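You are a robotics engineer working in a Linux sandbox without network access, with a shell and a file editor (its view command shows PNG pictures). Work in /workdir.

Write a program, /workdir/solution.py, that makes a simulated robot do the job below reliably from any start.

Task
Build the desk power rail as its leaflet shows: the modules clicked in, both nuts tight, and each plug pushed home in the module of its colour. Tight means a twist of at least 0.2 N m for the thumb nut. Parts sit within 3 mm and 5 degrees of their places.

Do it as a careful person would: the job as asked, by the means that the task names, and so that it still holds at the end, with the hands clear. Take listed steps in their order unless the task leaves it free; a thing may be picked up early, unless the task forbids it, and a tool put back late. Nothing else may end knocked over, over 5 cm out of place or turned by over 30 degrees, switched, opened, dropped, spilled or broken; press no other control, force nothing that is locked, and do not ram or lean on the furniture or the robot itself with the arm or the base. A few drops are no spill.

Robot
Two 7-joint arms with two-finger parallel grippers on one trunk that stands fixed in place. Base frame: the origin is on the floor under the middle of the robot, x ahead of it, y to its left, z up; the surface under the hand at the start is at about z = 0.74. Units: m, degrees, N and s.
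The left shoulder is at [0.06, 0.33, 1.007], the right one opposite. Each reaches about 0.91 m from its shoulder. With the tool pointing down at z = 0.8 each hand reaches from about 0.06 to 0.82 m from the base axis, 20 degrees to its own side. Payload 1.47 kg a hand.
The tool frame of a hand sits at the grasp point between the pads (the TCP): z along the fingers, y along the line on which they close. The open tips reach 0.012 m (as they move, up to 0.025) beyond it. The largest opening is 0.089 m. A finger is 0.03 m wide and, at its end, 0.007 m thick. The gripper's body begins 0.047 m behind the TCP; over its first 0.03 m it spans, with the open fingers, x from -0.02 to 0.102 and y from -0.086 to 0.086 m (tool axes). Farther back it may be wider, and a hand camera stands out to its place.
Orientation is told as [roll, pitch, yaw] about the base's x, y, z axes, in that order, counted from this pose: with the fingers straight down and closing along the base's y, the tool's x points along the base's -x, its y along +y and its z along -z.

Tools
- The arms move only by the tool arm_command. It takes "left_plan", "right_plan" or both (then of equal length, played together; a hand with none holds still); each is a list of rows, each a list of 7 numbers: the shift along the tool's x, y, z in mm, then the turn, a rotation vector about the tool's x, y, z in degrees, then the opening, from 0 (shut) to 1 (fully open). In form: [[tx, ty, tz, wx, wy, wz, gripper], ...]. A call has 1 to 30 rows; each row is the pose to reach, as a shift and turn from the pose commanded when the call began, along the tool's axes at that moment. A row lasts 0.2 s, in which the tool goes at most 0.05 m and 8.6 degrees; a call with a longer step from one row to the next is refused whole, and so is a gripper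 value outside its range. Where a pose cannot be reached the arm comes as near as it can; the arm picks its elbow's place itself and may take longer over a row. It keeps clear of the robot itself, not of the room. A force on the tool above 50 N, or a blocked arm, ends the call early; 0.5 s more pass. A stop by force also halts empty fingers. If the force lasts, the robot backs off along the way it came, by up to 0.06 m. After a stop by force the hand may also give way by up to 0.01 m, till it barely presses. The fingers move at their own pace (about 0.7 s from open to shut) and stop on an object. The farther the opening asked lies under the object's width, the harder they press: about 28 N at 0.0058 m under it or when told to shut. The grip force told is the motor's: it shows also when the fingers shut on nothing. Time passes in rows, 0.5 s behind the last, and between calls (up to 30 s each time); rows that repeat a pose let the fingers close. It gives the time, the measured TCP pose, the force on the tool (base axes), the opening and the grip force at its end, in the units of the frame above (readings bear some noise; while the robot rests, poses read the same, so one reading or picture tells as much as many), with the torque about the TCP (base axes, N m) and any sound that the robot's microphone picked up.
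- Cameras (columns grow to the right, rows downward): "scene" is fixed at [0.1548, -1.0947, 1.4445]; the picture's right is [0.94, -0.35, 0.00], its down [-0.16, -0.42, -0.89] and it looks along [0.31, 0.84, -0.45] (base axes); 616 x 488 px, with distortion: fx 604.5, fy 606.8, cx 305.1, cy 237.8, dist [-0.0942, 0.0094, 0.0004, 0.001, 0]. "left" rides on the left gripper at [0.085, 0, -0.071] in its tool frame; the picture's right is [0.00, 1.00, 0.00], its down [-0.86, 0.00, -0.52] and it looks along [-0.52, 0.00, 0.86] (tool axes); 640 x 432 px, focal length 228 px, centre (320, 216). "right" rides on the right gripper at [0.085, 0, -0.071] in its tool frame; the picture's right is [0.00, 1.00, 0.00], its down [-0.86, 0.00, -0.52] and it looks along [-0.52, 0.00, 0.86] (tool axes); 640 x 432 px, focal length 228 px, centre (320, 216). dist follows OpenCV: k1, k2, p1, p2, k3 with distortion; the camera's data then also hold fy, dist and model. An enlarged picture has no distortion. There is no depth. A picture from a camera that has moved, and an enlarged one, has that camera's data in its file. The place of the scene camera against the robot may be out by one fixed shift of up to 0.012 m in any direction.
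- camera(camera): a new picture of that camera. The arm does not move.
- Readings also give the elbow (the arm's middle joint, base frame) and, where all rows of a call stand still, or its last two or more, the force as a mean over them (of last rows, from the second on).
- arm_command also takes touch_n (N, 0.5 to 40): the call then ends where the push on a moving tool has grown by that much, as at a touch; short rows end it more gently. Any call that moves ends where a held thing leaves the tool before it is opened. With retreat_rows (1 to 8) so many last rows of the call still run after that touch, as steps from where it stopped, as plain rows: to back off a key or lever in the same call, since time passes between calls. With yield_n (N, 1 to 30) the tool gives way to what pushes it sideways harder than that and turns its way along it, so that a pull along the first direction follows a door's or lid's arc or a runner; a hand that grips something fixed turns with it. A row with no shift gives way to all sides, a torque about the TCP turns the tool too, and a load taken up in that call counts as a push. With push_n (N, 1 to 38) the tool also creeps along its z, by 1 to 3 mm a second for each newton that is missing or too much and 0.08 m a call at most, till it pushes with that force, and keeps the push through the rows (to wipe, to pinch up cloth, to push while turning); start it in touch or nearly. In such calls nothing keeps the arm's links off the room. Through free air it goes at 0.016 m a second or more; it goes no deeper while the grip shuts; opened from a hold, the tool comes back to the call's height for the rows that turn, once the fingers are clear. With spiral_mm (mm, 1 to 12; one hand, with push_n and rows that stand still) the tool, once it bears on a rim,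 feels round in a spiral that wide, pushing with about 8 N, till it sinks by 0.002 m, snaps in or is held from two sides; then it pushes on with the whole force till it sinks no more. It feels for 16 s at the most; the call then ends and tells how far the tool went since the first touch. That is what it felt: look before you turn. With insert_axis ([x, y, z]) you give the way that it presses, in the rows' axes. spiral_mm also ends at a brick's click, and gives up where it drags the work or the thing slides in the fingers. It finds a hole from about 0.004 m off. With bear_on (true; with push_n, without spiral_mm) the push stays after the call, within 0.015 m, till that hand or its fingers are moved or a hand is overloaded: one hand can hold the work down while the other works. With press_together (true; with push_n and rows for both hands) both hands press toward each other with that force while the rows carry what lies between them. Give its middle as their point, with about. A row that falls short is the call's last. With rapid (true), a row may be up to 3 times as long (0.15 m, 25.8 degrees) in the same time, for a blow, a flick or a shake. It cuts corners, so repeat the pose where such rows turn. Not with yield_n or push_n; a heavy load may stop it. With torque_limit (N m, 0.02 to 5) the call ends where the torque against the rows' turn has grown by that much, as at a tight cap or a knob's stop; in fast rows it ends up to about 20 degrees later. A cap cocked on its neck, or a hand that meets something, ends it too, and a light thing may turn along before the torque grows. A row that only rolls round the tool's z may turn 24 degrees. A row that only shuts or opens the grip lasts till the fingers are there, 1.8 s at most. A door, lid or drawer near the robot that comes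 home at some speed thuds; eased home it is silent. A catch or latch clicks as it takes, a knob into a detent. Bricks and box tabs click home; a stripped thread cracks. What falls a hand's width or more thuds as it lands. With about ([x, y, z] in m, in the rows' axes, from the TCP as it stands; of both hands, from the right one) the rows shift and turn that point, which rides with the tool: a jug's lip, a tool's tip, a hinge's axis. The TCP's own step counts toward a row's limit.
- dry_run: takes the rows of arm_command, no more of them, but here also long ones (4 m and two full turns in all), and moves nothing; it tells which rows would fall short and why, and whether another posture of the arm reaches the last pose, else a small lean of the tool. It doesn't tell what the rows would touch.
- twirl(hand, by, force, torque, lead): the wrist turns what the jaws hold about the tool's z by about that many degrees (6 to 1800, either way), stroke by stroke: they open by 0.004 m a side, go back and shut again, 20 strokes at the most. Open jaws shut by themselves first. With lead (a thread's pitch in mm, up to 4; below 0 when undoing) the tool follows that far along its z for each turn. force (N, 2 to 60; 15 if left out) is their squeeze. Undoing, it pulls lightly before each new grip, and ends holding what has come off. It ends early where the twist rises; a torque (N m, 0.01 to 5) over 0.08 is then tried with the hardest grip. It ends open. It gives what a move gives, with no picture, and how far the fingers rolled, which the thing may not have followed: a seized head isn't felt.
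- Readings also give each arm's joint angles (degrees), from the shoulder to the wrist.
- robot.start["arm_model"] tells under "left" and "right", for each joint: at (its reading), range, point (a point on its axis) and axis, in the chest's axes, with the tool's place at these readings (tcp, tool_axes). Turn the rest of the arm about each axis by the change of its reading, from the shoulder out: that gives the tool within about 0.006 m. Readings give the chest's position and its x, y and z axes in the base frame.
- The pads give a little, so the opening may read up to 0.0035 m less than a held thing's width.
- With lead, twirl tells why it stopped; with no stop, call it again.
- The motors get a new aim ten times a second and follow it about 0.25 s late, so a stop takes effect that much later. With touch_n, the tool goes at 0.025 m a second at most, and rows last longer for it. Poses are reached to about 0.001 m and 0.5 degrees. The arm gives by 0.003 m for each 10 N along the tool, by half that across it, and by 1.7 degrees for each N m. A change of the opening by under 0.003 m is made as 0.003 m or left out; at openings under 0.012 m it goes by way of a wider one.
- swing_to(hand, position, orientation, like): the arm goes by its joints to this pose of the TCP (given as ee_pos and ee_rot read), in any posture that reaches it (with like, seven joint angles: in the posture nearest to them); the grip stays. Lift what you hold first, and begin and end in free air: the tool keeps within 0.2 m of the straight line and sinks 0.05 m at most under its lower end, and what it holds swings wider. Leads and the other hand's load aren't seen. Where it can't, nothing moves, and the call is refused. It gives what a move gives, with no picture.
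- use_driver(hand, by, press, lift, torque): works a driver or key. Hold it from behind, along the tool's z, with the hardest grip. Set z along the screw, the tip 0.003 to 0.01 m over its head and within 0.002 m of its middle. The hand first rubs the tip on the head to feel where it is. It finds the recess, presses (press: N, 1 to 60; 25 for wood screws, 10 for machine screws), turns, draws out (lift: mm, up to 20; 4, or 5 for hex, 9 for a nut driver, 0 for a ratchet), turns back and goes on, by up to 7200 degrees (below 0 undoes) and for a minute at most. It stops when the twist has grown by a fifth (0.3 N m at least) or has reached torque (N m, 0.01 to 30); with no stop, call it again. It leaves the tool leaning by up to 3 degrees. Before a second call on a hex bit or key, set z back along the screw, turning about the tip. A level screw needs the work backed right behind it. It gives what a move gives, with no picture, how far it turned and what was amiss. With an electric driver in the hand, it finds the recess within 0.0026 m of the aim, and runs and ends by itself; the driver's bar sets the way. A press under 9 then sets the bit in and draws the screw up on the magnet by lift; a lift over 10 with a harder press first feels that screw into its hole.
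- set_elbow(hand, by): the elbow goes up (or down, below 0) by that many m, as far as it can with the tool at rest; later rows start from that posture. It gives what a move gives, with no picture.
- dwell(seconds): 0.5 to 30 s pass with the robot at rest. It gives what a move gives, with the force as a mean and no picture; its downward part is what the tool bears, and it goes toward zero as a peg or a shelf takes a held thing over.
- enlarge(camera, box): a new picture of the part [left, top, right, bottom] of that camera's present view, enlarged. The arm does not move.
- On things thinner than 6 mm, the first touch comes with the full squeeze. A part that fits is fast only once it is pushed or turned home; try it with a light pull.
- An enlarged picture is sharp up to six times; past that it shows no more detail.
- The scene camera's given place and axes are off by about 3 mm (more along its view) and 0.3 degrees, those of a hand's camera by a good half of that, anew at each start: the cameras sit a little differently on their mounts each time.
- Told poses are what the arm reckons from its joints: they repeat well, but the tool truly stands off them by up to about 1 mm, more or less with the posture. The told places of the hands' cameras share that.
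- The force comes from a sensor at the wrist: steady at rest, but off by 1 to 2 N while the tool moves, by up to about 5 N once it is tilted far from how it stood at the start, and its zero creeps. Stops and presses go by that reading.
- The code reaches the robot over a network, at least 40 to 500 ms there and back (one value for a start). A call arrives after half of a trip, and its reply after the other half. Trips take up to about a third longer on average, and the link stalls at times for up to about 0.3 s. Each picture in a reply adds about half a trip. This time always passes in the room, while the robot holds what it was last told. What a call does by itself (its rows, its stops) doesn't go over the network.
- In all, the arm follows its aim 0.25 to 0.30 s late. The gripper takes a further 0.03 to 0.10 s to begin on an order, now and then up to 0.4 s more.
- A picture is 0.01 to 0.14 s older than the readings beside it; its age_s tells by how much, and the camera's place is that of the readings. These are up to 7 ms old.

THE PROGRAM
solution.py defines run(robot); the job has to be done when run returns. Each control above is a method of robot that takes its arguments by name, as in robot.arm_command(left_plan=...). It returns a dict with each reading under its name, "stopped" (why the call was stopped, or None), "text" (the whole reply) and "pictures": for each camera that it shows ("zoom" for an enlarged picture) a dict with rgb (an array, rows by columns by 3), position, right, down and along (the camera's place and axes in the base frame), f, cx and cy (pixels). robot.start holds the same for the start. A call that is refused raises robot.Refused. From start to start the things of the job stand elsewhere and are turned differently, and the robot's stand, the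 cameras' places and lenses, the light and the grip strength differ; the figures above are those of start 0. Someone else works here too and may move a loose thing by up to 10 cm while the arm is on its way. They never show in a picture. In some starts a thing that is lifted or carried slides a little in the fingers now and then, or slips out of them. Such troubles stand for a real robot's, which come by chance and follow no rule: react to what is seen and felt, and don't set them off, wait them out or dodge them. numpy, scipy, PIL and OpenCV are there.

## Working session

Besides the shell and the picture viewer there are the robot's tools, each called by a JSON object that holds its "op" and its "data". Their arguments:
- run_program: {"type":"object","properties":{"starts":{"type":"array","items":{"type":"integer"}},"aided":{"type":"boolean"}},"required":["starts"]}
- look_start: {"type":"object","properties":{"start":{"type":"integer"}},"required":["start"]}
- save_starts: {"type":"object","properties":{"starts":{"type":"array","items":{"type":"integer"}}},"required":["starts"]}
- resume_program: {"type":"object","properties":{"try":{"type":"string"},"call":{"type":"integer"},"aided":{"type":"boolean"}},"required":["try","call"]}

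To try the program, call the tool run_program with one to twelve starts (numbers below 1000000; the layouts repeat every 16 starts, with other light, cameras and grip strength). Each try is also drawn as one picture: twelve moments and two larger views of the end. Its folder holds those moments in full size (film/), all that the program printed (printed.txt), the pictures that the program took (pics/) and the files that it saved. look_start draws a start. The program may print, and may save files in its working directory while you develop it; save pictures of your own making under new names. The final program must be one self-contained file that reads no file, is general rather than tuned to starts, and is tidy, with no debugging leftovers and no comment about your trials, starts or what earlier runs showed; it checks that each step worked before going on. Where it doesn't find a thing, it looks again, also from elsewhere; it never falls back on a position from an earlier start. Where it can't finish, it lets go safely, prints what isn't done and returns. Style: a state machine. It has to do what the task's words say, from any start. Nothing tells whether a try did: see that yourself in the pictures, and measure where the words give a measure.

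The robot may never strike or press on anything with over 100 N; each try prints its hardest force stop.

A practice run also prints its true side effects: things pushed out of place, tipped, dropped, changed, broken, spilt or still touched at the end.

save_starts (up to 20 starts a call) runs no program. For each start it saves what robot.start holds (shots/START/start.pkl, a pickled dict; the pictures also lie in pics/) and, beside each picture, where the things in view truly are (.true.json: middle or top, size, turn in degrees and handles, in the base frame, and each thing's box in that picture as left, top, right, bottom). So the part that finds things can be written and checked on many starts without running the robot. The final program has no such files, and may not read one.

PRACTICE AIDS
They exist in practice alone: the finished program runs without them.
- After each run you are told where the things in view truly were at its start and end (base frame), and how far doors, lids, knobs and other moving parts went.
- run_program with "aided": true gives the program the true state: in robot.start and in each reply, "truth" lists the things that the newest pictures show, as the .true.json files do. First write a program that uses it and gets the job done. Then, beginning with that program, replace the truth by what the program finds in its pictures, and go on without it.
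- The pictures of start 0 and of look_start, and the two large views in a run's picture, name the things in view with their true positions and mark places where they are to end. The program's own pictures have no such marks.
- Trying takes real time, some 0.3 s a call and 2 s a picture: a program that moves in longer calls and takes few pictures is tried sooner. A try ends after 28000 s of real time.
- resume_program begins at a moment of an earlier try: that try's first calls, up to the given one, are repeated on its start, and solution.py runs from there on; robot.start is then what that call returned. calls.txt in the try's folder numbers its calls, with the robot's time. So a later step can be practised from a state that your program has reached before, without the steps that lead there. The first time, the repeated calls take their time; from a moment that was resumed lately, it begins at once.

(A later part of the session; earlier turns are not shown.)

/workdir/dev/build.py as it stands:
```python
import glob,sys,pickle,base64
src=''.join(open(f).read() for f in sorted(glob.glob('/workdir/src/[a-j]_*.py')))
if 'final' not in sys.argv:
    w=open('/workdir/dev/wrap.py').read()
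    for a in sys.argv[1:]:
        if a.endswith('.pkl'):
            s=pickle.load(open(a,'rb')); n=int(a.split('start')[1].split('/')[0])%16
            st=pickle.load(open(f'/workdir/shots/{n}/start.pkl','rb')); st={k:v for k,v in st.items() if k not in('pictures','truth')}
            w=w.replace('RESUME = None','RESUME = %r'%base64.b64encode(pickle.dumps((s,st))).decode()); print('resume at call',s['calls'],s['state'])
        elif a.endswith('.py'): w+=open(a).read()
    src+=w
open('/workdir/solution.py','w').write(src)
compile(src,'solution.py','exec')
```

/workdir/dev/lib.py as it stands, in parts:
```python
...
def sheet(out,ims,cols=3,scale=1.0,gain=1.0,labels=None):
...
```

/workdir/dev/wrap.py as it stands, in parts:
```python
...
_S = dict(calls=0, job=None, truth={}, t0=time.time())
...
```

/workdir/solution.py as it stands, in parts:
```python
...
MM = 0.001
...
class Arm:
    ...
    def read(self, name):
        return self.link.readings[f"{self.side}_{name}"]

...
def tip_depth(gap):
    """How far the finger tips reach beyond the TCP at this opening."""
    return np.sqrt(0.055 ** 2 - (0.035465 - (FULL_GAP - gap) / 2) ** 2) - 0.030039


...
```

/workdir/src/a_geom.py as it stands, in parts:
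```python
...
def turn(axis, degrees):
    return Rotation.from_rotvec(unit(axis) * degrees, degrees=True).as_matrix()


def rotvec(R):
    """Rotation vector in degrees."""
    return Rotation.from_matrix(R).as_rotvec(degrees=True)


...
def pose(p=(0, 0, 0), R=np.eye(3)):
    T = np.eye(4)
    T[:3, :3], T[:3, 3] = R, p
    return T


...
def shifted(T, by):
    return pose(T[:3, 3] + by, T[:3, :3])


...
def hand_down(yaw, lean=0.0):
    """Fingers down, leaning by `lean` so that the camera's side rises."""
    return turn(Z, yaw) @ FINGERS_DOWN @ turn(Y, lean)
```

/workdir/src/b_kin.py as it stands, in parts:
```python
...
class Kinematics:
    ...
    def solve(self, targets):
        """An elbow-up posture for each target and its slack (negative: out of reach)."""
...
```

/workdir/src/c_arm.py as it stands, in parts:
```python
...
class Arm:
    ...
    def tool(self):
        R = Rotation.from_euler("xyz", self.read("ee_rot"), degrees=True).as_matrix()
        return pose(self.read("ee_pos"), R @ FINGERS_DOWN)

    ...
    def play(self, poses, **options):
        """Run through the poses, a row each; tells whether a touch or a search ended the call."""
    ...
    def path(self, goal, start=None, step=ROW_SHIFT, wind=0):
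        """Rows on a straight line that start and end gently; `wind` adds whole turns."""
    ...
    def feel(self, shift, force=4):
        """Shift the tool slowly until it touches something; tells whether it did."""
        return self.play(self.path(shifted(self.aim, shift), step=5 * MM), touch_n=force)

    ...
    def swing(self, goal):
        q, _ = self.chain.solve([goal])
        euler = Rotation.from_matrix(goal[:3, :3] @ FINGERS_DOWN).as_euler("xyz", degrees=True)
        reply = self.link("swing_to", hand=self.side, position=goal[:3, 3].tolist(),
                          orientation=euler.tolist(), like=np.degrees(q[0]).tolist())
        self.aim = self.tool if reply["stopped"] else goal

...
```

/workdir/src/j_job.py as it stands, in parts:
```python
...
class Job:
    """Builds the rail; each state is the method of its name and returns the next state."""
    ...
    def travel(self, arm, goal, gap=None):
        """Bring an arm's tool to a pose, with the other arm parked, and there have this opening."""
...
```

View /workdir/view/a.png

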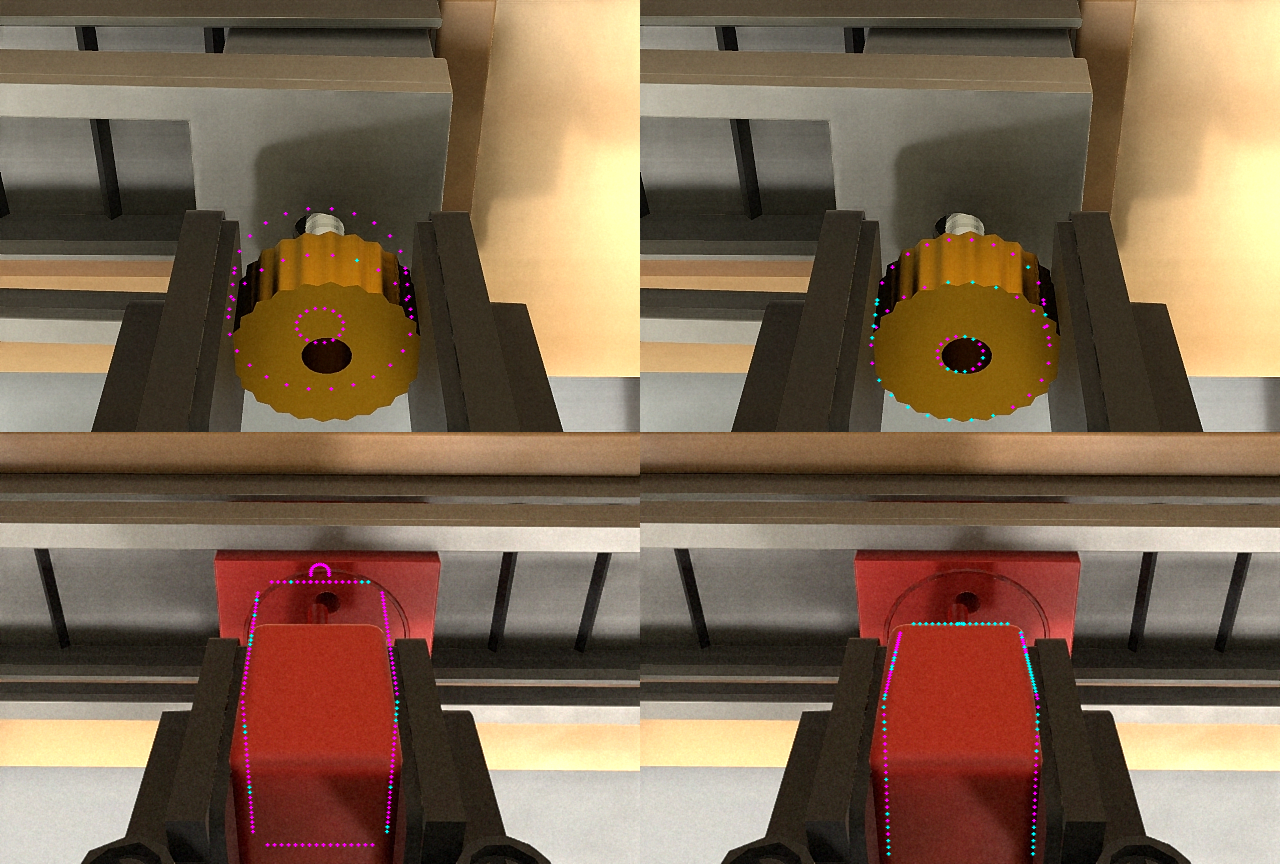

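```bash
cd /workdir && grep -n "def tip\|pick(\|z0=\|top,w" runs/009_start0/solution.py | cut -c1-220; sed -n '/^def tip/,/^def over/p' runs/009_start0/solution.py; python3 - <<'E'
exec(open('/workdir/dev/lib.py').read())
for g in (0,9,14,24,25,39.3,45,52,88.8): print(g,tip_depth(g*MM)/MM)
E
```

```text
539:def tip(g): return 0.012+np.sqrt(0.055**2-(0.035465-(0.0888-g)/2)**2)-0.042039
542:def pick(a,p,yaw,w,ztip,extra=14):
565:        t=get(name)[0]; pick(L,t['centre'],t['yaw'],39.3,0.758+0.0225,18)
566:        z0=0.758+0.005+0.0225+tip(0.0393)
575:        pick(R,t['centre'],t['yaw'],45,0.758+0.013)
576:        z0=0.758+0.005+0.013+tip(0.045)
581:    t=get('rail fascia')[0]; pick(R,t['centre'],t['yaw'],52,0.758+0.002)
582:    z0=0.758+0.019+0.002+tip(0.052)
587:    t=get('thumb nut')[0]; pick(R,t['centre'],180,25,0.758+0.0055)
588:    z0=0.758+0.030+0.0055+tip(0.025)
596:    t=get('red charger')[0]; pick(L,t['centre'],180,24,0.758+0.034)
597:    z0=0.758+0.033+0.014+tip(0.024)
603:    for x,top,w in ((-0.24,0.046,9),(-0.185,0.048,14),(-0.13,0.06,12)):
def tip(g): return 0.012+np.sqrt(0.055**2-(0.035465-(0.0888-g)/2)**2)-0.042039
def best_yaw(a,p,yaws):
    Ts=[pose(p,hand_down(y)) for y in yaws]; q,s=a.chain.solve(Ts); return yaws[int(np.argmax(np.minimum(s,60)))]
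def pick(a,p,yaw,w,ztip,extra=14):
    yaw=best_yaw(a,[p[0],p[1],0.85],[yaw,yaw+180])
    T=pose([p[0],p[1],ztip+tip(w*MM)],hand_down(yaw))
    goto(a,shifted(T,[0,0,0.1])); a.set_opening((w+extra)*MM)
    a.line(shifted(T,[0,0,0.03])); a.line(T,touch_n=5); st(a,'down')
    a.set_opening((w-8)*MM); st(a,'grip')
    a.line(shifted(T,[0,0,0.1])); st(a,'lifted')
    keep('hand_%d'%len(glob.glob('hand_*')),a.close_up(apply(a.tool,[0,0,0.03]),0.08))
def over(a,p,yaw,z):
0 24.230381560876477
9 24.781897247308894
14 24.92695105153735
24 24.875531546759092
25 24.845339979633533
39.3 23.907165526383803
45 23.261945348089274
52 22.24661728620979
88.8 11.999479694203975
```

{"op": "run_program", "data": {"starts": [32,33,34,37], "aided": true}}

```text
start 32: the program ran to its end; ended at 100 s after 50 calls; force stops 0; side effects: none; picture: runs/010_start32/film.png
truly, at the start (base frame, m): end block middle [0.526, -0.182, 0.769], turned 132.0 degrees; end block middle [0.743, -0.161, 0.769], turned 17.0 degrees; rail fascia middle [0.625, 0.065, 0.763], turned -90.0 degrees; switch module middle [0.688, 0.444, 0.774], turned 78.0 degrees; white socket module middle [0.605, 0.445, 0.772], turned 3.0 degrees; white socket module middle [0.705, 0.105, 0.772], turned -58.0 degrees; red socket module middle [0.462, 0.286, 0.772], turned -161.0 degrees; blank module middle [0.693, -0.338, 0.763], turned -90.0 degrees; usb module middle [0.43, -0.219, 0.759], turned -172.0 degrees; phone module middle [0.596, -0.378, 0.751], turned -3.0 degrees; network module middle [0.746, -0.322, 0.769], turned -105.0 degrees; audio module middle [0.593, -0.247, 0.769], turned 88.0 degrees; video module middle [0.522, -0.285, 0.769], turned 66.0 degrees; thumb nut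 middle [0.681, -0.211, 0.765], turned 28.0 degrees; thumb nut middle [0.755, -0.257, 0.765], turned 51.0 degrees; red charger middle [0.71, 0.365, 0.787], turned -90.0 degrees
truly, at the end (base frame, m): end block middle [0.526, -0.182, 0.769], turned 132.0 degrees; end block middle [0.743, -0.161, 0.769], turned 17.0 degrees; rail fascia middle [0.625, 0.065, 0.763], turned -90.0 degrees; switch module middle [0.688, 0.444, 0.774], turned 78.0 degrees; white socket module middle [0.605, 0.445, 0.772], turned 3.0 degrees; white socket module middle [0.705, 0.105, 0.772], turned -58.0 degrees; red socket module middle [0.462, 0.286, 0.772], turned -161.0 degrees; blank module middle [0.693, -0.338, 0.763], turned -90.0 degrees; usb module middle [0.43, -0.219, 0.759], turned -172.0 degrees; phone module middle [0.596, -0.378, 0.751], turned -3.0 degrees; network module middle [0.746, -0.322, 0.769], turned -105.0 degrees; audio module middle [0.593, -0.247, 0.769], turned 88.0 degrees; video module middle [0.522, -0.285, 0.769], turned 66.0 degrees; thumb nut middle [0.681, -0.211, 0.765], turned 28.0 degrees; thumb nut middle [0.755, -0.257, 0.765], turned 51.0 degrees; red charger middle [0.71, 0.365, 0.787], turned -90.0 degrees
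Not done (could not look over the bench for the loose parts: there is no way to the pose): switch module, first white socket module, second white socket module, red socket module, blank module, usb module, phone module, network module, audio module, video module, first end block, second end block, fascia, first thumb nut, second thumb nut, red charger, usb stick, network tester, video stick.

start 33: the program ran to its end; ended at 94 s after 41 calls; force stops 0; side effects: none; picture: runs/010_start33/film.png
truly, at the start (base frame, m): end block middle [0.75, -0.197, 0.769], turned -22.0 degrees; end block middle [0.731, -0.086, 0.769], turned 47.0 degrees; rail fascia middle [0.625, -0.085, 0.763], turned -90.0 degrees; switch module middle [0.597, 0.241, 0.774], turned 164.0 degrees; white socket module middle [0.671, 0.301, 0.772], turned 81.0 degrees; white socket module middle [0.458, 0.118, 0.772], turned 167.0 degrees; red socket module middle [0.696, -0.011, 0.772], turned -45.0 degrees; blank module middle [0.458, -0.411, 0.769], turned 171.0 degrees; usb module middle [0.747, -0.513, 0.754], turned -113.0 degrees; phone module middle [0.417, -0.358, 0.754], turned -150.0 degrees; network module middle [0.51, -0.34, 0.772], turned -90.0 degrees; audio module middle [0.509, -0.452, 0.769], turned 179.0 degrees; video module middle [0.733, -0.345, 0.769], turned -57.0 degrees; thumb nut middle [0.65, -0.389, 0.765], turned -40.0 degrees; thumb nut middle [0.664, -0.468, 0.765], turned 21.0 degrees; red charger middle [0.71, 0.215, 0.787], turned -90.0 degrees
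truly, at the end (base frame, m): end block middle [0.75, -0.197, 0.769], turned -22.0 degrees; end block middle [0.731, -0.086, 0.769], turned 47.0 degrees; rail fascia middle [0.625, -0.085, 0.763], turned -90.0 degrees; switch module middle [0.597, 0.241, 0.774], turned 164.0 degrees; white socket module middle [0.671, 0.301, 0.772], turned 81.0 degrees; white socket module middle [0.458, 0.118, 0.772], turned 167.0 degrees; red socket module middle [0.696, -0.011, 0.772], turned -45.0 degrees; blank module middle [0.458, -0.411, 0.769], turned 171.0 degrees; usb module middle [0.747, -0.513, 0.754], turned -113.0 degrees; phone module middle [0.417, -0.358, 0.754], turned -150.0 degrees; network module middle [0.51, -0.34, 0.772], turned -90.0 degrees; audio module middle [0.509, -0.452, 0.769], turned 179.0 degrees; video module middle [0.733, -0.345, 0.769], turned -57.0 degrees; thumb nut middle [0.65, -0.389, 0.765], turned -40.0 degrees; thumb nut middle [0.664, -0.468, 0.765], turned 21.0 degrees; red charger middle [0.71, 0.215, 0.787], turned -90.0 degrees
Not done (could not look over the bench for the loose parts: there is no way to the pose): switch module, first white socket module, second white socket module, red socket module, blank module, usb module, phone module, network module, audio module, video module, first end block, second end block, fascia, first thumb nut, second thumb nut, red charger, usb stick, network tester, video stick.

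start 34: the program crashed; ended at 213 s after 107 calls; force stops 0; side effects: none; picture: runs/010_start34/film.png
truly, at the start (base frame, m): end block middle [0.743, 0.013, 0.769], turned -54.0 degrees; end block middle [0.733, -0.198, 0.769], turned -120.0 degrees; rail fascia middle [0.625, 0.015, 0.763], turned -90.0 degrees; switch module middle [0.486, 0.293, 0.774], turned -159.0 degrees; white socket module middle [0.522, 0.401, 0.772], turned 127.0 degrees; white socket module middle [0.606, 0.275, 0.772], turned 104.0 degrees; red socket module middle [0.437, 0.07, 0.764], turned 7.0 degrees; blank module middle [0.46, -0.391, 0.751], turned 77.0 degrees; usb module middle [0.6, -0.372, 0.769], turned -68.0 degrees; phone module middle [0.649, -0.242, 0.769], turned 174.0 degrees; network module middle [0.517, -0.437, 0.751], turned 21.0 degrees; audio module middle [0.681, 0.06, 0.769], turned 172.0 degrees; video module middle [0.554, -0.317, 0.769], turned -114.0 degrees; thumb nut middle [0.415, -0.273, 0.747], turned -44.0 degrees; thumb nut middle [0.735, -0.368, 0.765], turned 76.0 degrees; red charger middle [0.71, 0.315, 0.787], turned -90.0 degrees
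truly, at the end (base frame, m): end block middle [0.743, 0.013, 0.769], turned -54.0 degrees; end block middle [0.733, -0.198, 0.769], turned -120.0 degrees; rail fascia middle [0.625, 0.015, 0.763], turned -90.0 degrees; switch module middle [0.54, 0.162, 0.786], turned 87.0 degrees; white socket module middle [0.522, 0.401, 0.772], turned 127.0 degrees; white socket module middle [0.606, 0.275, 0.772], turned 104.0 degrees; red socket module middle [0.438, 0.07, 0.764], turned 7.0 degrees; blank module middle [0.46, -0.391, 0.751], turned 77.0 degrees; usb module middle [0.6, -0.373, 0.769], turned -68.0 degrees; phone module middle [0.649, -0.242, 0.769], turned 174.0 degrees; network module middle [0.517, -0.437, 0.751], turned 21.0 degrees; audio module middle [0.681, 0.06, 0.769], turned 172.0 degrees; video module middle [0.554, -0.317, 0.769], turned -113.0 degrees; thumb nut middle [0.415, -0.273, 0.747], turned -44.0 degrees; thumb nut middle [0.735, -0.368, 0.765], turned 75.0 degrees; red charger middle [0.71, 0.315, 0.787], turned -90.0 degrees
Traceback (most recent call last):
  File "solution.py", line 2063, in run
    if RESUME is None: job.run()
                       ~~~~~~~^^
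  File "solution.py", line 1585, in run
    state = getattr(self, state.name.lower())()
  File "solution.py", line 2028, in g
    try: r = f(self)
             ~^^^^^^
  File "solution.py", line 1732, in survey
    bench.find_missing(pictures)
    ~~~~~~~~~~~~~~~~~~^^^^^^^^^^
  File "solution.py", line 1231, in find_missing
    for i, k in zip(*linear_sum_assignment(scores.reshape(len(missing), -1), maximize=True)):
                                           ~~~~~~~~~~~~~~^^^^^^^^^^^^^^^^^^
ValueError: cannot reshape array of size 0 into shape (0,newaxis)

start 37: the program ran to its end; ended at 105 s after 50 calls; force stops 0; side effects: none; picture: runs/010_start37/film.png
truly, at the start (base frame, m): end block middle [0.725, -0.024, 0.769], turned -3.0 degrees; end block middle [0.699, 0.086, 0.769], turned 159.0 degrees; rail fascia middle [0.625, 0.115, 0.763], turned -90.0 degrees; switch module middle [0.491, 0.378, 0.774], turned 31.0 degrees; white socket module middle [0.609, 0.385, 0.772], turned -7.0 degrees; white socket module middle [0.487, 0.535, 0.763], turned -99.0 degrees; red socket module middle [0.695, 0.473, 0.772], turned -137.0 degrees; blank module middle [0.51, -0.195, 0.772], turned -90.0 degrees; usb module middle [0.701, -0.292, 0.761], turned -90.0 degrees; phone module middle [0.584, -0.228, 0.769], turned -146.0 degrees; network module middle [0.432, -0.17, 0.76], turned -177.0 degrees; audio module middle [0.651, -0.147, 0.769], turned -144.0 degrees; video module middle [0.504, -0.156, 0.769], turned 104.0 degrees; thumb nut middle [0.739, -0.167, 0.765], turned 8.0 degrees; thumb nut middle [0.734, -0.215, 0.765], turned 24.0 degrees; red charger middle [0.71, 0.415, 0.787], turned -90.0 degrees
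truly, at the end (base frame, m): end block middle [0.725, -0.024, 0.769], turned -3.0 degrees; end block middle [0.699, 0.086, 0.769], turned 159.0 degrees; rail fascia middle [0.625, 0.115, 0.763], turned -90.0 degrees; switch module middle [0.491, 0.378, 0.774], turned 31.0 degrees; white socket module middle [0.609, 0.385, 0.772], turned -7.0 degrees; white socket module middle [0.487, 0.535, 0.763], turned -99.0 degrees; red socket module middle [0.695, 0.473, 0.772], turned -137.0 degrees; blank module middle [0.51, -0.195, 0.772], turned -90.0 degrees; usb module middle [0.701, -0.292, 0.761], turned -90.0 degrees; phone module middle [0.584, -0.228, 0.769], turned -146.0 degrees; network module middle [0.432, -0.17, 0.76], turned -177.0 degrees; audio module middle [0.651, -0.147, 0.769], turned -144.0 degrees; video module middle [0.504, -0.156, 0.769], turned 104.0 degrees; thumb nut middle [0.739, -0.167, 0.765], turned 8.0 degrees; thumb nut middle [0.734, -0.215, 0.765], turned 24.0 degrees; red charger middle [0.71, 0.415, 0.787], turned -90.0 degrees
Not done (could not look over the bench for the loose parts: there is no way to the pose): switch module, first white socket module, second white socket module, red socket module, blank module, usb module, phone module, network module, audio module, video module, first end block, second end block, fascia, first thumb nut, second thumb nut, red charger, usb stick, network tester, video stick.
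```

```bash
cd /workdir && cut -c1-260 runs/010_start34/log.txt | head -170; tail -32 runs/010_start32/log.txt | cut -c1-200
```

```text
PREPARE   call 0 t0 real 0
    #1 t3 l swi0  [359.3 420.  999.9] [0.0, -0.2, 180.0] F [-0.2, 0.1, 0.3] gap 88.8 
    #2 t6 r swi0  [ 360.2 -420.6  999.4] [0.0, -0.2, -179.9] F [0.0, -0.2, 0.0] gap 88.8 
    #3 t10 l arm14  [320.3 100.  859.7] [-0.1, 9.8, -180.0] F [0.2, -0.1, -0.2] gap 88.8 
    #4 picture
    #5 picture
  calibrate True [ 0.6 -1.3 -2.3] r[-0.  0.  0.]
    #6 t14 l arm14  [360.3 420.2 999.9] [0.0, 0.2, 179.8] F [0.1, 0.2, 0.6] gap 88.8 
    #7 t17 r arm14  [319.9 -99.9 860.5] [-0.1, 9.9, 179.9] F [0.2, -0.4, 0.3] gap 88.8 
    #8 picture
    #9 picture
  calibrate True [-1.7 -0.9 -0.2] r[-0. -0.  0.]
FIND_RAIL   call 9 t17 real 14
    #10 t20 r arm12  [ 485.7   -1.6 1059.6] [-0.1, 14.9, 179.8] F [0.1, -0.1, -0.1] gap 88.8 
    #11 picture
  find_rail 0.40 [530.6  14.5 759.2] r[  0.    0.  -89.9]
    #12 t24 r arm10  [466.8 -35.2 878.1] [-0.1, 14.9, 179.9] F [0.0, 0.1, -0.2] gap 88.8 
    #13 picture
    #14 t27 r arm9  [ 466.9 -195.3  879.1] [-0.1, 14.9, 179.8] F [0.0, 0.0, -0.2] gap 88.8 
    #15 picture
    #16 t30 r arm12  [ 359.4 -420.1  999.9] [-0.1, 0.1, -179.9] F [-0.1, 0.0, -0.2] gap 88.8 
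    #17 t33 l arm12  [466.5 224.1 878.4] [-0.1, 14.8, -179.9] F [0.0, -1.0, -0.5] gap 88.8 
    #18 picture
    #19 t35 l arm9  [466.8  64.6 878.5] [0.0, 14.9, -179.8] F [-0.5, -0.6, -0.4] gap 88.8 
    #20 picture
  fit find_rail 0.48 moved [-0.1  0.5 -2.5] 0.0 deg
  rail [530.5  15.  756.7] r[  0.    0.  -89.9]
SURVEY   call 20 t35 real 28
    #21 t40 l arm17  [ 589.1   19.2 1007.7] [0.0, 14.9, -89.8] F [0.3, -0.5, 0.0] gap 88.8 
    #22 picture
    #23 t42 l arm9  [ 589.4  159.5 1007.3] [0.0, 15.0, -89.8] F [0.7, -0.3, -0.2] gap 88.8 
    #24 picture
    #25 t45 l arm9  [ 589.6  299.5 1007.9] [0.0, 15.0, -89.8] F [0.2, -0.5, -0.4] gap 88.8 
    #26 picture
    #27 t47 l arm9  [ 589.6  429.8 1007.8] [0.0, 15.0, -89.8] F [0.6, -0.6, 0.0] gap 88.8 
    #28 picture
    #29 t52 l arm17  [ 359.8  420.  1000. ] [-0.2, 0.2, -180.0] F [-0.3, 0.1, 0.0] gap 88.8 
    #30 t56 r arm18  [ 588.1    9.1 1009.5] [-0.2, 15.1, 89.9] F [-0.1, -0.6, 0.3] gap 88.8 
    #31 picture
    #32 t58 r arm9  [ 588.3 -130.8 1009.6] [-0.2, 15.1, 90.0] F [-0.5, 0.1, -0.1] gap 88.8 
    #33 picture
    #34 t61 r arm9  [ 587.5 -270.7 1009.1] [-0.2, 15.1, 90.0] F [-0.3, -0.1, 0.1] gap 88.8 
    #35 picture
    #36 t64 r arm9  [ 588.2 -400.5 1009.4] [-0.2, 15.0, 90.0] F [-0.4, -0.2, -0.2] gap 88.8 
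    #37 picture
  examine switch module 0.65 [486.5 293.2 772.6] tilt 0
  examine switch module 0.01 [434.2  87.6 761.2] tilt 97
  examine switch module 0.00 [527.6 405.7 764.3] tilt 92
  examine switch module 0.12 [768.7 542.6 776.2] tilt 59
  examine second white socket module 0.51 [606.6 275.4 770.6] tilt 0
  examine second white socket module 0.50 [522.4 401.  770.7] tilt 0
  examine second white socket module 0.16 [ 465.9 -392.7  763.2] tilt 80
  examine second white socket module 0.09 [451.7 459.2 766.2] tilt 82
  examine red socket module 0.40 [438.3  70.4 763.6] tilt 38
  examine red socket module 0.47 [484.1 292.  765.8] tilt 176
  examine blank module 0.25 [595.9 273.  780.7] tilt 5
  examine blank module 0.36 [529.3 391.9 770.5] tilt 0
  examine blank module 0.53 [ 459.4 -390.9  749.7] tilt 90
  examine blank module 0.28 [456.4 470.2 770.8] tilt 64
  examine usb module 0.53 [ 600.4 -372.1  767.7] tilt 90
  examine phone module 0.49 [ 649.7 -242.1  768.5] tilt 84
  examine phone module 0.17 [ 744.2 -365.4  763.6] tilt 16
  examine phone module 0.13 [ 421.7 -271.3  760.1] tilt 107
  examine network module 0.50 [ 517.3 -437.1  749.6] tilt 90
  examine audio module 0.49 [681.6  60.4 767.7] tilt 90
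  examine video module 0.56 [ 553.5 -316.7  767.6] tilt 90
  examine second end block 0.52 [743.6  13.3 769.6] tilt 176
  examine second end block 0.61 [ 733.3 -197.5  767.6] tilt 0
  examine second thumb nut 0.15 [ 639.7 -252.7  767.1] tilt 79
  examine second thumb nut 0.65 [ 735.2 -367.3  764. ] tilt 0
  examine second thumb nut 0.51 [ 415.  -273.1  746. ] tilt 180
  survey [('switch mod', [486, 293, 773]), ('first whit', [607, 275, 771]), ('second whi', [522, 401, 771]), ('red socket', [438, 70, 764]), ('blank modu', [459, -391, 750]), ('usb module', [600, -372, 768]), ('phone modu', [650, -242, 769]), ('network mo', [5
CHOOSE   call 37 t64 real 75
LOCATE switch module  call 37 t64 real 75
    #38 t90 r arm17  [ 359.6 -419.3 1000.1] [0.0, 0.2, 179.9] F [-0.6, -0.3, -0.1] gap 88.8 
    #39 t92 l arm9  [423.  373.  881.9] [0.0, 14.8, 180.0] F [-0.3, -0.7, -0.2] gap 88.8 
    #40 picture
    #41 t95 l arm9  [422.4 213.  881.9] [0.0, 14.8, -180.0] F [0.0, -0.7, -0.7] gap 88.8 
    #42 picture
  examine switch module 0.60 [486.  293.6 772.5] tilt 0
  located [486.  293.6 772.5] tilt 0 head 21 True
PLAN switch module  call 42 t95 real 98
  move switch module left final w45 lean 0>0 goal [530.3 153.  761.7] r[  0.    0.  -89.9]
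PICK switch module  call 42 t95 real 99
    #43 t99 l arm9  [487.5 294.5 839.5] [0.0, 0.0, -159.2] F [-0.1, 0.4, 0.2] gap 58.8 
    #44 picture
  fit pick 0.69 moved [-0.2 -0.5  0.3] 0.2 deg
    #45 t101 l arm4  [487.3 293.5 819.4] [0.0, 0.1, -159.3] F [-0.3, 0.2, -0.2] gap 58.8 
    #46 t102 l arm6 {'touch_n': 5} [487.4 293.7 794.6] [0.0, 0.1, -159.3] F [-0.1, 0.3, 0.5] gap 58.8 
    #47 t104 l arm1  [487.3 293.8 794.5] [0.0, 0.1, -159.3] F [0.3, 0.1, 0.0] gap 44.8 
    #48 t106 l arm5  [487.8 293.4 817. ] [0.0, 0.0, -159.3] F [-0.5, 0.4, -0.5] gap 44.8 
ALIGN switch module  call 48 t106 real 111
    #49 t112 l arm26  [530.  151.5 847.1] [-0.1, -0.1, 90.3] F [-0.3, 0.2, -0.2] gap 44.8 
    #50 picture
  held_pose 0.76 shift(tool) [-0.1 -0.  -0.2] r[ 0.1 -0.1 -0.1]
  sight_rail 0.77 off [1.  1.1 0.7] r[ 0.  -0.  -0.1]
    #51 t113 l arm2  [531.1 152.1 839.8] [0.1, 0.3, 89.8] F [0.0, 0.2, -0.2] gap 44.8 
    #52 picture
  held_pose 0.76 shift(tool) [ 0.   0.  -0.1] r[ 0.1  0.1 -0.1]
  sight_rail 0.77 off [0.9 1.  0.7] r[ 0.  -0.  -0.1]
    #53 t114 l arm2  [531.  151.5 835.6] [0.4, -0.3, 89.8] F [-0.1, 0.1, -0.3] gap 44.8 
    #54 picture
  held_pose 0.76 shift(tool) [0. 0. 0.] r[ 0.  -0.1 -0. ]
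  sight_rail 0.78 off [0.9 0.9 0.7] r[ 0.  -0.  -0.1]
    #55 t116 l arm2  [531.1 151.9 831.3] [0.0, 0.4, 89.8] F [-0.2, 0.1, -0.4] gap 44.8 
INSERT switch module  call 55 t116 real 128
  height_over_seat 31.6
    #56 t118 l arm7 {'touch_n': 5} [529.9 151.9 805.7] [0.1, 0.4, 89.8] F [-0.6, -0.8, -3.8] gap 44.8 ['stopped in row 7 (left hand): the force on the tool changed by as much as was asked']
  height_over_seat 6.0
    #57 t127 l arm6 {'push_n': 12, 'spiral_mm': 2.5} [528.6 152.8 800.9] [-2.1, 1.3, 90.0] F [-0.8, 0.1, -0.2] gap 44.8 ['the left tool went since the first touch: [-0.0026, 0.0011, -0.0041]', 'heard: snap', 'stopped in row 6 (left hand): it sank and bears aga
  height_over_seat 1.2
    #58 t128 l arm1  [528.6 152.8 800.9] [-2.0, 1.3, 90.0] F [-0.6, -0.4, 0.0] gap 44.8 
    #59 t129 l arm1  [528.6 152.8 800.9] [-2.1, 1.3, 90.0] F [-0.3, 0.0, 0.0] gap 52.9 
    #60 t131 l arm6  [526.8 153.1 845.7] [-2.1, 1.3, 90.0] F [-0.6, 0.5, 0.1] gap 52.9 
VERIFY switch module  call 60 t131 real 167
    #61 t135 l arm16  [466.4  73.1 886.8] [0.1, 15.0, 179.8] F [-0.1, -0.7, -0.5] gap 52.9 
    #62 t136 l arm1  [466.5  73.2 886.9] [0.1, 15.0, 179.7] F [-0.1, -0.6, -0.7] gap 88.8 
    #63 picture
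    #64 t138 l arm9  [466.7 233.2 886.9] [0.1, 15.0, 179.8] F [-0.3, -0.7, -0.2] gap 88.8 
    #65 picture
  sight_rail 0.63 off [-0.5  0.6  0.6] r[0. 0. 0.]
  offset_from_seat [0.2 1.3 2. ] r[ 2.5 -1.2  0. ]
PRESS switch module  call 65 t138 real 175
    #66 t142 l arm11  [530.  153.9 830.8] [0.2, -0.1, -179.9] F [0.2, 0.1, 0.1] gap 27.7 
    #67 t143 l arm5 {'touch_n': 4} [530.6 153.8 817.5] [0.2, -0.1, -179.9] F [-0.2, 0.2, 0.0] gap 28.0 ['stopped in row 5 (left hand): the force on the tool changed by as much as was asked']
    #68 t145 l arm6 {'push_n': 20} [531.  153.  815.8] [0.0, 0.1, -179.9] F [-8.5, 2.2, 20.5] gap 28.3 
    #69 t148 l arm6 {'push_n': 30} [531.6 150.9 816.2] [0.0, 0.1, 179.9] F [-12.6, 2.3, 30.3] gap 25.2 
    #70 t149 l arm6 {'push_n': 38} [532.  150.5 816.1] [-0.1, 0.1, 179.8] F [-16.6, 3.1, 38.5] gap 25.5 
    #71 t151 l arm4  [531.7 152.4 816.4] [0.3, 0.2, -179.8] F [-0.1, -0.2, 1.1] gap 28.0 ['stopped in row 4 (left hand): the held thing left the tool']
  !!SETBACK PRESS switch module the part slipped from the fingers
RECOVER switch module  call 71 t151 real 204
    #72 t153 l arm6  [531.9 153.  861.2] [0.3, 0.2, -179.8] F [0.5, 0.4, 0.3] gap 28.0 
CHOOSE switch module  call 72 t153 real 207
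LOCATE switch module  call 72 t153 real 207
    #73 t156 l arm8  [467.2  73.6 888.7] [0.1, 15.1, -180.0] F [0.4, -0.5, -0.7] gap 28.0 
    #74 t157 l arm1  [467.3  73.8 888.7] [0.1, 15.1, -180.0] F [0.2, -0.5, -0.8] gap 88.8 
    #75 picture
    #76 t159 l arm9  [467.1 234.2 888.5] [0.1, 15.1, -180.0] F [-0.4, -0.7, -0.2] gap 88.8 
    #77 picture
  examine switch module 0.54 [530.9 153.1 778.5] tilt 1
  located [530.9 153.1 778.5] tilt 1 head 90 True
PLAN switch module  call 77 t159 real 214
  move switch module left final w45 lean 1>0 goal [530.3 153.  761.7] r[  0.    0.  -89.9]
PICK switch module  call 77 t159 real 215
    #78 t166 l arm16  [530.3 155.2 844.4] [0.6, 0.1, -89.6] F [0.3, -0.2, 0.0] gap 58.8 
    #79 picture
  fit pick 0.67 moved [ 0.2 -0.7  0. ] 0.1 deg
    #80 t168 l arm4  [531.  154.6 824.8] [0.6, 0.1, -89.7] F [0.2, 0.1, 0.3] gap 58.8 
    #81 t170 l arm6 {'touch_n': 5} [531.3 154.6 799.8] [0.6, 0.1, -89.6] F [0.2, 0.3, 0.4] gap 58.8 
    #82 t171 l arm1  [530.6 154.7 799.7] [0.5, 0.1, -89.7] F [-2.9, 1.0, 1.5] gap 45.1 
    #83 t173 l arm5  [530.5 154.  822.3] [0.5, 0.4, -89.7] F [0.1, -1.2, -3.8] gap 45.1 
ALIGN switch module  call 83 t173 real 230
    #84 t177 l arm28  [531.1 153.7 861.9] [-0.1, 0.5, -156.6] F [0.5, 0.1, 0.1] gap 37.2 ['heard: pop', 'stopped in row 17 (left hand): the held thing left the tool']
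  !!SETBACK ALIGN switch module the part slipped from the fingers
RECOVER switch module  call 84 t177 real 242
    #85 t179 l arm6  [531.4 153.1 907.1] [0.0, 0.6, -156.6] F [0.1, 0.1, -0.3] gap 37.2 
VERIFY switch module  call 85 t179 real 243
    #86 t181 l arm9  [458.4 223.6 879. ] [-0.2, 15.2, -180.0] F [-0.1, -0.4, -0.5] gap 37.2 
    #87 t182 l arm1  [458.3 223.7 879. ] [-0.2, 15.2, -180.0] F [-0.3, -0.1, -0.8] gap 88.8 
    #88 picture
    #89 t185 l arm9  [458.1  63.1 879. ] [-0.2, 15.2, -180.0] F [-0.2, -0.4, -0.5] gap 88.8 
    #90 picture
  offset_from_seat None
SURVEY switch module  call 90 t185 real 249
    #91 t189 l arm17  [ 587.    15.3 1008. ] [-0.1, 14.8, -90.0] F [0.8, -0.1, 0.1] gap 88.8 
    #92 picture
    #93 t192 l arm9  [ 587.   161.8 1007.9] [-0.2, 14.8, -90.1] F [0.8, -0.1, -0.2] gap 88.8 
    #94 picture
    #95 t194 l arm9  [ 591.2  290.4 1007.2] [-0.2, 14.8, -90.1] F [0.7, -0.7, 0.3] gap 88.8 
    #96 picture
    #38 t76 r arm3  [ 360.  -419.9 1010.6] [0.1, 0.1, -180.0] F [-0.2, 0.0, 0.0] gap 88.8 
    #39 t77 r swi0  [ 360.4 -420.  1000.2] [0.1, 0.0, -180.0] F [0.1, -0.6, 0.2] gap 88.8 
  !!SETBACK SURVEY  there is no way to the pose
RECOVER   call 39 t77 real 65
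SURVEY   call 39 t77 real 65
    #40 t80 r arm3  [ 359.7 -419.6 1010.3] [0.1, 0.1, -180.0] F [0.2, -0.8, -0.4] gap 88.8 
    #41 t82 r swi0  [ 360.  -419.9  999.6] [0.1, 0.0, -180.0] F [0.3, 0.0, -0.6] gap 88.8 
  !!SETBACK SURVEY  there is no way to the pose
RECOVER   call 41 t82 real 72
SURVEY   call 41 t82 real 72
    #42 t85 r arm3  [ 359.8 -419.8 1010.4] [0.1, 0.1, -180.0] F [0.2, -0.5, -0.2] gap 88.8 
    #43 t86 r swi0  [ 359.8 -419.7 1000.5] [0.1, 0.0, -180.0] F [-0.2, -0.5, 0.1] gap 88.8 
  !!SETBACK SURVEY  there is no way to the pose
RECOVER   call 43 t86 real 78
SURVEY   call 43 t86 real 78
    #44 t89 r arm3  [ 359.4 -419.7 1010.4] [0.1, 0.1, -180.0] F [-0.2, -0.3, -0.4] gap 88.8 
    #45 t90 r swi0  [ 359.9 -420.  1000.2] [0.1, 0.0, -180.0] F [0.1, -0.8, -0.6] gap 88.8 
  !!SETBACK SURVEY  there is no way to the pose
RECOVER   call 45 t90 real 82
SURVEY   call 45 t90 real 82
    #46 t93 r arm3  [ 359.6 -419.8 1010.1] [0.1, 0.1, -180.0] F [0.1, -0.3, -0.3] gap 88.8 
    #47 t94 r swi0  [ 360.  -419.9 1000.1] [0.1, 0.0, -180.0] F [0.1, -0.5, -0.1] gap 88.8 
  !!SETBACK SURVEY  there is no way to the pose
RECOVER   call 47 t94 real 87
SURVEY   call 47 t94 real 87
    #48 t97 r arm3  [ 359.7 -419.8 1010.1] [0.1, 0.1, -180.0] F [-0.2, -0.4, 0.0] gap 88.8 
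    #49 t98 r swi0  [ 360.  -419.9 1000.1] [0.1, 0.0, -180.0] F [-0.2, -0.4, 0.0] gap 88.8 
  !!SETBACK SURVEY  there is no way to the pose
RECOVER   call 49 t98 real 91
FINISH   call 49 t98 real 91
    #50 t100 r arm1  [ 359.9 -419.8 1000.2] [0.1, 0.0, -180.0] F [-0.2, -0.4, 0.1] gap 88.8 
END could not look over the bench for the loose parts: there is no way to the pose ['switch module', 'first white socket module', 'second white socket module', 'red socket module', 'blank module', 'us
```

```bash
cd /workdir && cat >> dev/lib.py <<'E'
_load=load
def load(fn):
    p=_load(fn); d=pickle.load(open(fn if fn.endswith('.pkl') else fn+'.pkl','rb'))
    if 'balance' in d: p.balance=np.array(d['balance'])
    return p
E
cat > /tmp/v.py <<'E'
exec(open('/workdir/dev/lib.py').read())
d='/workdir/runs/010_start34/'
ims=[];n=[54,63,65,75,79,88]
for k in n:
    p=load(d+'p%04d'%k); ims.append(p.rgb); print(k,[(t['name'],t['centre'],t['yaw'],t['tilt'],t.get('foot_top_z')) for t in p.extra or [] if 'switch' in t['name'] or 'rail' in t['name']])
sheet('a',ims,3,0.75,1.6,n)
E
python3 /tmp/v.py; grep -n "SETBACK" -B6 runs/010_start33/log.txt | head -12 | cut -c1-200
```

```text
54 [('rail fascia', [0.625, 0.015, 0.763], -90.0, 0, [0.758, 0.769]), ('switch module', [0.53, 0.153, 0.815], 90.0, 1, [0.799, 0.831])]
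63 [('rail fascia', [0.625, 0.015, 0.763], -90.0, 0, [0.758, 0.769]), ('switch module', [0.529, 0.153, 0.78], 90.0, 2, [0.763, 0.797])]
65 [('rail fascia', [0.625, 0.015, 0.763], -90.0, 0, [0.758, 0.769]), ('switch module', [0.529, 0.153, 0.78], 90.0, 2, [0.763, 0.797])]
75 [('rail fascia', [0.625, 0.015, 0.763], -90.0, 0, [0.758, 0.769]), ('switch module', [0.53, 0.153, 0.779], 90.0, 0, [0.763, 0.795])]
79 [('rail fascia', [0.625, 0.015, 0.763], -90.0, 0, [0.758, 0.769]), ('switch module', [0.53, 0.153, 0.779], 90.0, 0, [0.763, 0.795])]
88 [('rail fascia', [0.625, 0.015, 0.763], -90.0, 0, [0.758, 0.769]), ('switch module', [0.54, 0.162, 0.786], 87.0, 18, [0.764, 0.809])]
25-    #20 picture
26-  fit find_rail 0.50 moved [-0.2  0.3 -1.9] 0.1 deg
27-  rail [531.6 -84.7 757.4] r[ -0.   -0.  -89.9]
28-SURVEY   call 20 t43 real 32
29-    #21 t48 l arm7  [468.  -34.7 949.8] [0.2, 15.0, -179.7] F [0.2, 0.1, -0.3] gap 88.7 
30-    #22 t50 l swi0  [359.8 419.8 999.8] [0.1, 0.1, -179.9] F [0.1, 0.0, -0.3] gap 88.7 
31:  !!SETBACK SURVEY  there is no way to the pose
32-RECOVER   call 22 t50 real 37
33-SURVEY   call 22 t50 real 37
34-    #23 t54 l arm3  [ 359.7  419.7 1010.6] [0.1, 0.1, -179.9] F [0.1, -0.2, -0.3] gap 88.7 
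35-    #24 t55 l swi0  [ 360.   420.  1000.3] [0.1, 0.0, -179.9] F [-0.1, 0.0, -0.3] gap 88.7 
36:  !!SETBACK SURVEY  there is no way to the pose
```

View /workdir/view/a.png

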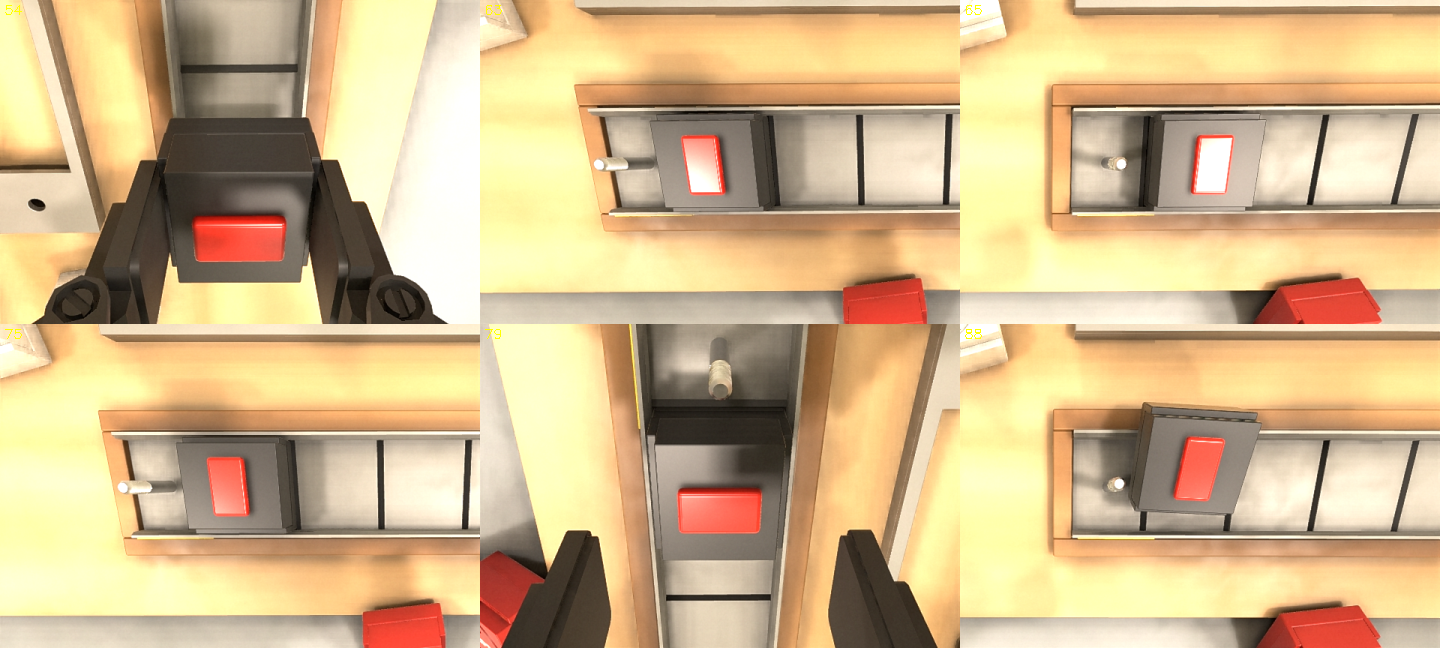

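```bash
cd /workdir && cat > dev/e6.py <<'E'
def run(robot):
    job = _S['job'] = Job(robot); rng=np.random.default_rng(int(robot.start['left_ee_pos'][1]*1e4)); out=[]
    for a in job.arms: a.swing(a.home)
    for a in job.arms:
        for k in range(9):
            while True:
                G=pose([0.53,a.sign*rng.uniform(-0.1,0.25),0.86],hand_down(rng.choice([90,-90,180])))
                if a.chain.solve([G])[1][0]>15: break
            job.travel(a,shifted(G,[0,0,0.05])); rec=[]
            def err(D): rec.append(np.concatenate([(a.tool-D)[:3,3]/MM,rotvec(a.tool[:3,:3]@D[:3,:3].T)]))
            err(a.aim); G=pose(G[:3,3]+np.append(rng.uniform(-1.5,1.5,2),0)*MM,turn(rng.normal(size=3),0.4)@G[:3,:3]); mode=k%3; bias=np.zeros(3)
            for i,h in enumerate((42,36,30,10,0)):
                D=shifted(G,h*MM*Z)
                if i>0 and mode and i<4: bias-=np.append(rec[-1][:2],0)*MM*(0.5*mode)
                if i<3: a.play(a.path(shifted(D,bias)))
                else: a.feel((D[:3,3]+bias)-a.aim[:3,3],5)
                err(D)
            out.append((mode,np.array(rec))); pickle.dump(out,open('out.pkl','wb'))
E
python3 dev/build.py dev/e6.py
```

```text
(no output)
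```

{"op": "run_program", "data": {"starts": [32,33]}}

```text
start 32: the program ran to its end; ended at 217 s after 116 calls; force stops 0; side effects: none; picture: runs/011_start32/film.png
truly, at the start (base frame, m): end block middle [0.526, -0.182, 0.769], turned 132.0 degrees; end block middle [0.743, -0.161, 0.769], turned 17.0 degrees; rail fascia middle [0.625, 0.065, 0.763], turned -90.0 degrees; switch module middle [0.688, 0.444, 0.774], turned 78.0 degrees; white socket module middle [0.605, 0.445, 0.772], turned 3.0 degrees; white socket module middle [0.705, 0.105, 0.772], turned -58.0 degrees; red socket module middle [0.462, 0.286, 0.772], turned -161.0 degrees; blank module middle [0.693, -0.338, 0.763], turned -90.0 degrees; usb module middle [0.43, -0.219, 0.759], turned -172.0 degrees; phone module middle [0.596, -0.378, 0.751], turned -3.0 degrees; network module middle [0.746, -0.322, 0.769], turned -105.0 degrees; audio module middle [0.593, -0.247, 0.769], turned 88.0 degrees; video module middle [0.522, -0.285, 0.769], turned 66.0 degrees; thumb nut middle [0.681, -0.211, 0.765], turned 28.0 degrees; thumb nut middle [0.755, -0.257, 0.765], turned 51.0 degrees; red charger middle [0.71, 0.365, 0.787], turned -90.0 degrees
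truly, at the end (base frame, m): end block middle [0.526, -0.182, 0.769], turned 132.0 degrees; end block middle [0.743, -0.161, 0.769], turned 17.0 degrees; rail fascia middle [0.625, 0.065, 0.763], turned -90.0 degrees; switch module middle [0.688, 0.444, 0.774], turned 78.0 degrees; white socket module middle [0.605, 0.445, 0.772], turned 3.0 degrees; white socket module middle [0.705, 0.105, 0.772], turned -58.0 degrees; red socket module middle [0.462, 0.286, 0.772], turned -161.0 degrees; blank module middle [0.693, -0.338, 0.763], turned -90.0 degrees; usb module middle [0.43, -0.219, 0.759], turned -172.0 degrees; phone module middle [0.596, -0.378, 0.751], turned -3.0 degrees; network module middle [0.746, -0.322, 0.769], turned -105.0 degrees; audio module middle [0.593, -0.247, 0.769], turned 88.0 degrees; video module middle [0.522, -0.285, 0.769], turned 66.0 degrees; thumb nut middle [0.681, -0.211, 0.765], turned 28.0 degrees; thumb nut middle [0.755, -0.257, 0.765], turned 51.0 degrees; red charger middle [0.71, 0.365, 0.787], turned -90.0 degrees

start 33: the program ran to its end; ended at 232 s after 115 calls; force stops 0; side effects: none; picture: runs/011_start33/film.png
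truly, at the start (base frame, m): end block middle [0.75, -0.197, 0.769], turned -22.0 degrees; end block middle [0.731, -0.086, 0.769], turned 47.0 degrees; rail fascia middle [0.625, -0.085, 0.763], turned -90.0 degrees; switch module middle [0.597, 0.241, 0.774], turned 164.0 degrees; white socket module middle [0.671, 0.301, 0.772], turned 81.0 degrees; white socket module middle [0.458, 0.118, 0.772], turned 167.0 degrees; red socket module middle [0.696, -0.011, 0.772], turned -45.0 degrees; blank module middle [0.458, -0.411, 0.769], turned 171.0 degrees; usb module middle [0.747, -0.513, 0.754], turned -113.0 degrees; phone module middle [0.417, -0.358, 0.754], turned -150.0 degrees; network module middle [0.51, -0.34, 0.772], turned -90.0 degrees; audio module middle [0.509, -0.452, 0.769], turned 179.0 degrees; video module middle [0.733, -0.345, 0.769], turned -57.0 degrees; thumb nut middle [0.65, -0.389, 0.765], turned -40.0 degrees; thumb nut middle [0.664, -0.468, 0.765], turned 21.0 degrees; red charger middle [0.71, 0.215, 0.787], turned -90.0 degrees
truly, at the end (base frame, m): end block middle [0.75, -0.197, 0.769], turned -22.0 degrees; end block middle [0.731, -0.086, 0.769], turned 47.0 degrees; rail fascia middle [0.625, -0.085, 0.763], turned -90.0 degrees; switch module middle [0.597, 0.241, 0.774], turned 164.0 degrees; white socket module middle [0.671, 0.301, 0.772], turned 81.0 degrees; white socket module middle [0.458, 0.118, 0.772], turned 167.0 degrees; red socket module middle [0.696, -0.011, 0.772], turned -45.0 degrees; blank module middle [0.458, -0.411, 0.769], turned 171.0 degrees; usb module middle [0.747, -0.513, 0.754], turned -113.0 degrees; phone module middle [0.417, -0.358, 0.754], turned -150.0 degrees; network module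 middle [0.51, -0.34, 0.772], turned -90.0 degrees; audio module middle [0.509, -0.452, 0.769], turned 179.0 degrees; video module middle [0.733, -0.345, 0.769], turned -57.0 degrees; thumb nut middle [0.65, -0.389, 0.765], turned -40.0 degrees; thumb nut middle [0.664, -0.468, 0.765], turned 21.0 degrees; red charger middle [0.71, 0.215, 0.787], turned -90.0 degrees
```

```bash
cd /workdir && python3 - <<'E'
import pickle,glob,numpy as np
np.set_printoptions(precision=2,suppress=True,linewidth=200)
o=sum([pickle.load(open(f,'rb')) for f in glob.glob('runs/011_*/out.pkl')],[])
for m in range(3):
    r=np.array([x for k,x in o if k==m]); lat=np.linalg.norm(r[:,:,:2],axis=2); tl=np.linalg.norm(r[:,:,3:5],axis=2)
    print(m,len(r),'lat rms',np.sqrt((lat**2).mean(0)),'max',lat.max(0),'tilt rms',np.sqrt((tl**2).mean(0)),'z',r[:,:,2].mean(0))
for k,x in o[:18:3]: print(x[:,0],x[:,1])
E
```

```text
0 12 lat rms [0.62 0.56 0.44 0.46 0.44 0.45] max [1.34 1.1  0.91 0.73 0.81 0.87] tilt rms [0.19 0.24 0.22 0.23 0.22 0.2 ] z [-0.13  0.04  0.06 -0.02 -0.09 -0.2 ]
1 12 lat rms [0.47 0.64 0.4  0.48 0.44 0.45] max [0.91 0.91 0.67 0.91 0.69 0.98] tilt rms [0.19 0.21 0.22 0.19 0.18 0.19] z [ 0.11 -0.19 -0.06 -0.02 -0.22 -0.07]
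2 12 lat rms [0.54 0.52 0.63 0.57 0.53 0.51] max [1.11 1.   1.06 0.98 0.83 0.82] tilt rms [0.19 0.24 0.23 0.23 0.21 0.23] z [-0.11  0.01 -0.15  0.04 -0.11 -0.08]
[ 0.4   0.28 -0.52 -0.32 -0.22  0.18] [-0.24  0.16  0.06  0.06  0.26  0.06]
[-0.3  -0.14 -0.24 -0.54 -0.34 -0.14] [-0.52 -0.18 -0.18  0.42  0.12  0.02]
[-1.3 -1.  -0.9 -0.5 -0.8 -0.5] [ 0.32 -0.46  0.04 -0.16  0.04 -0.66]
[ 0.1  -0.71 -0.11  0.49 -0.21 -0.31] [-0.28 -0.04  0.46  0.06  0.26  0.36]
[-0.1  -0.26  0.24  0.24 -0.66 -0.06] [-0.11 -0.42 -0.12  0.08  0.08 -0.22]
[ 0.6  -0.16  0.14 -0.06  0.24  0.54] [-0.25  0.32  0.42 -0.18 -0.48 -0.68]
```

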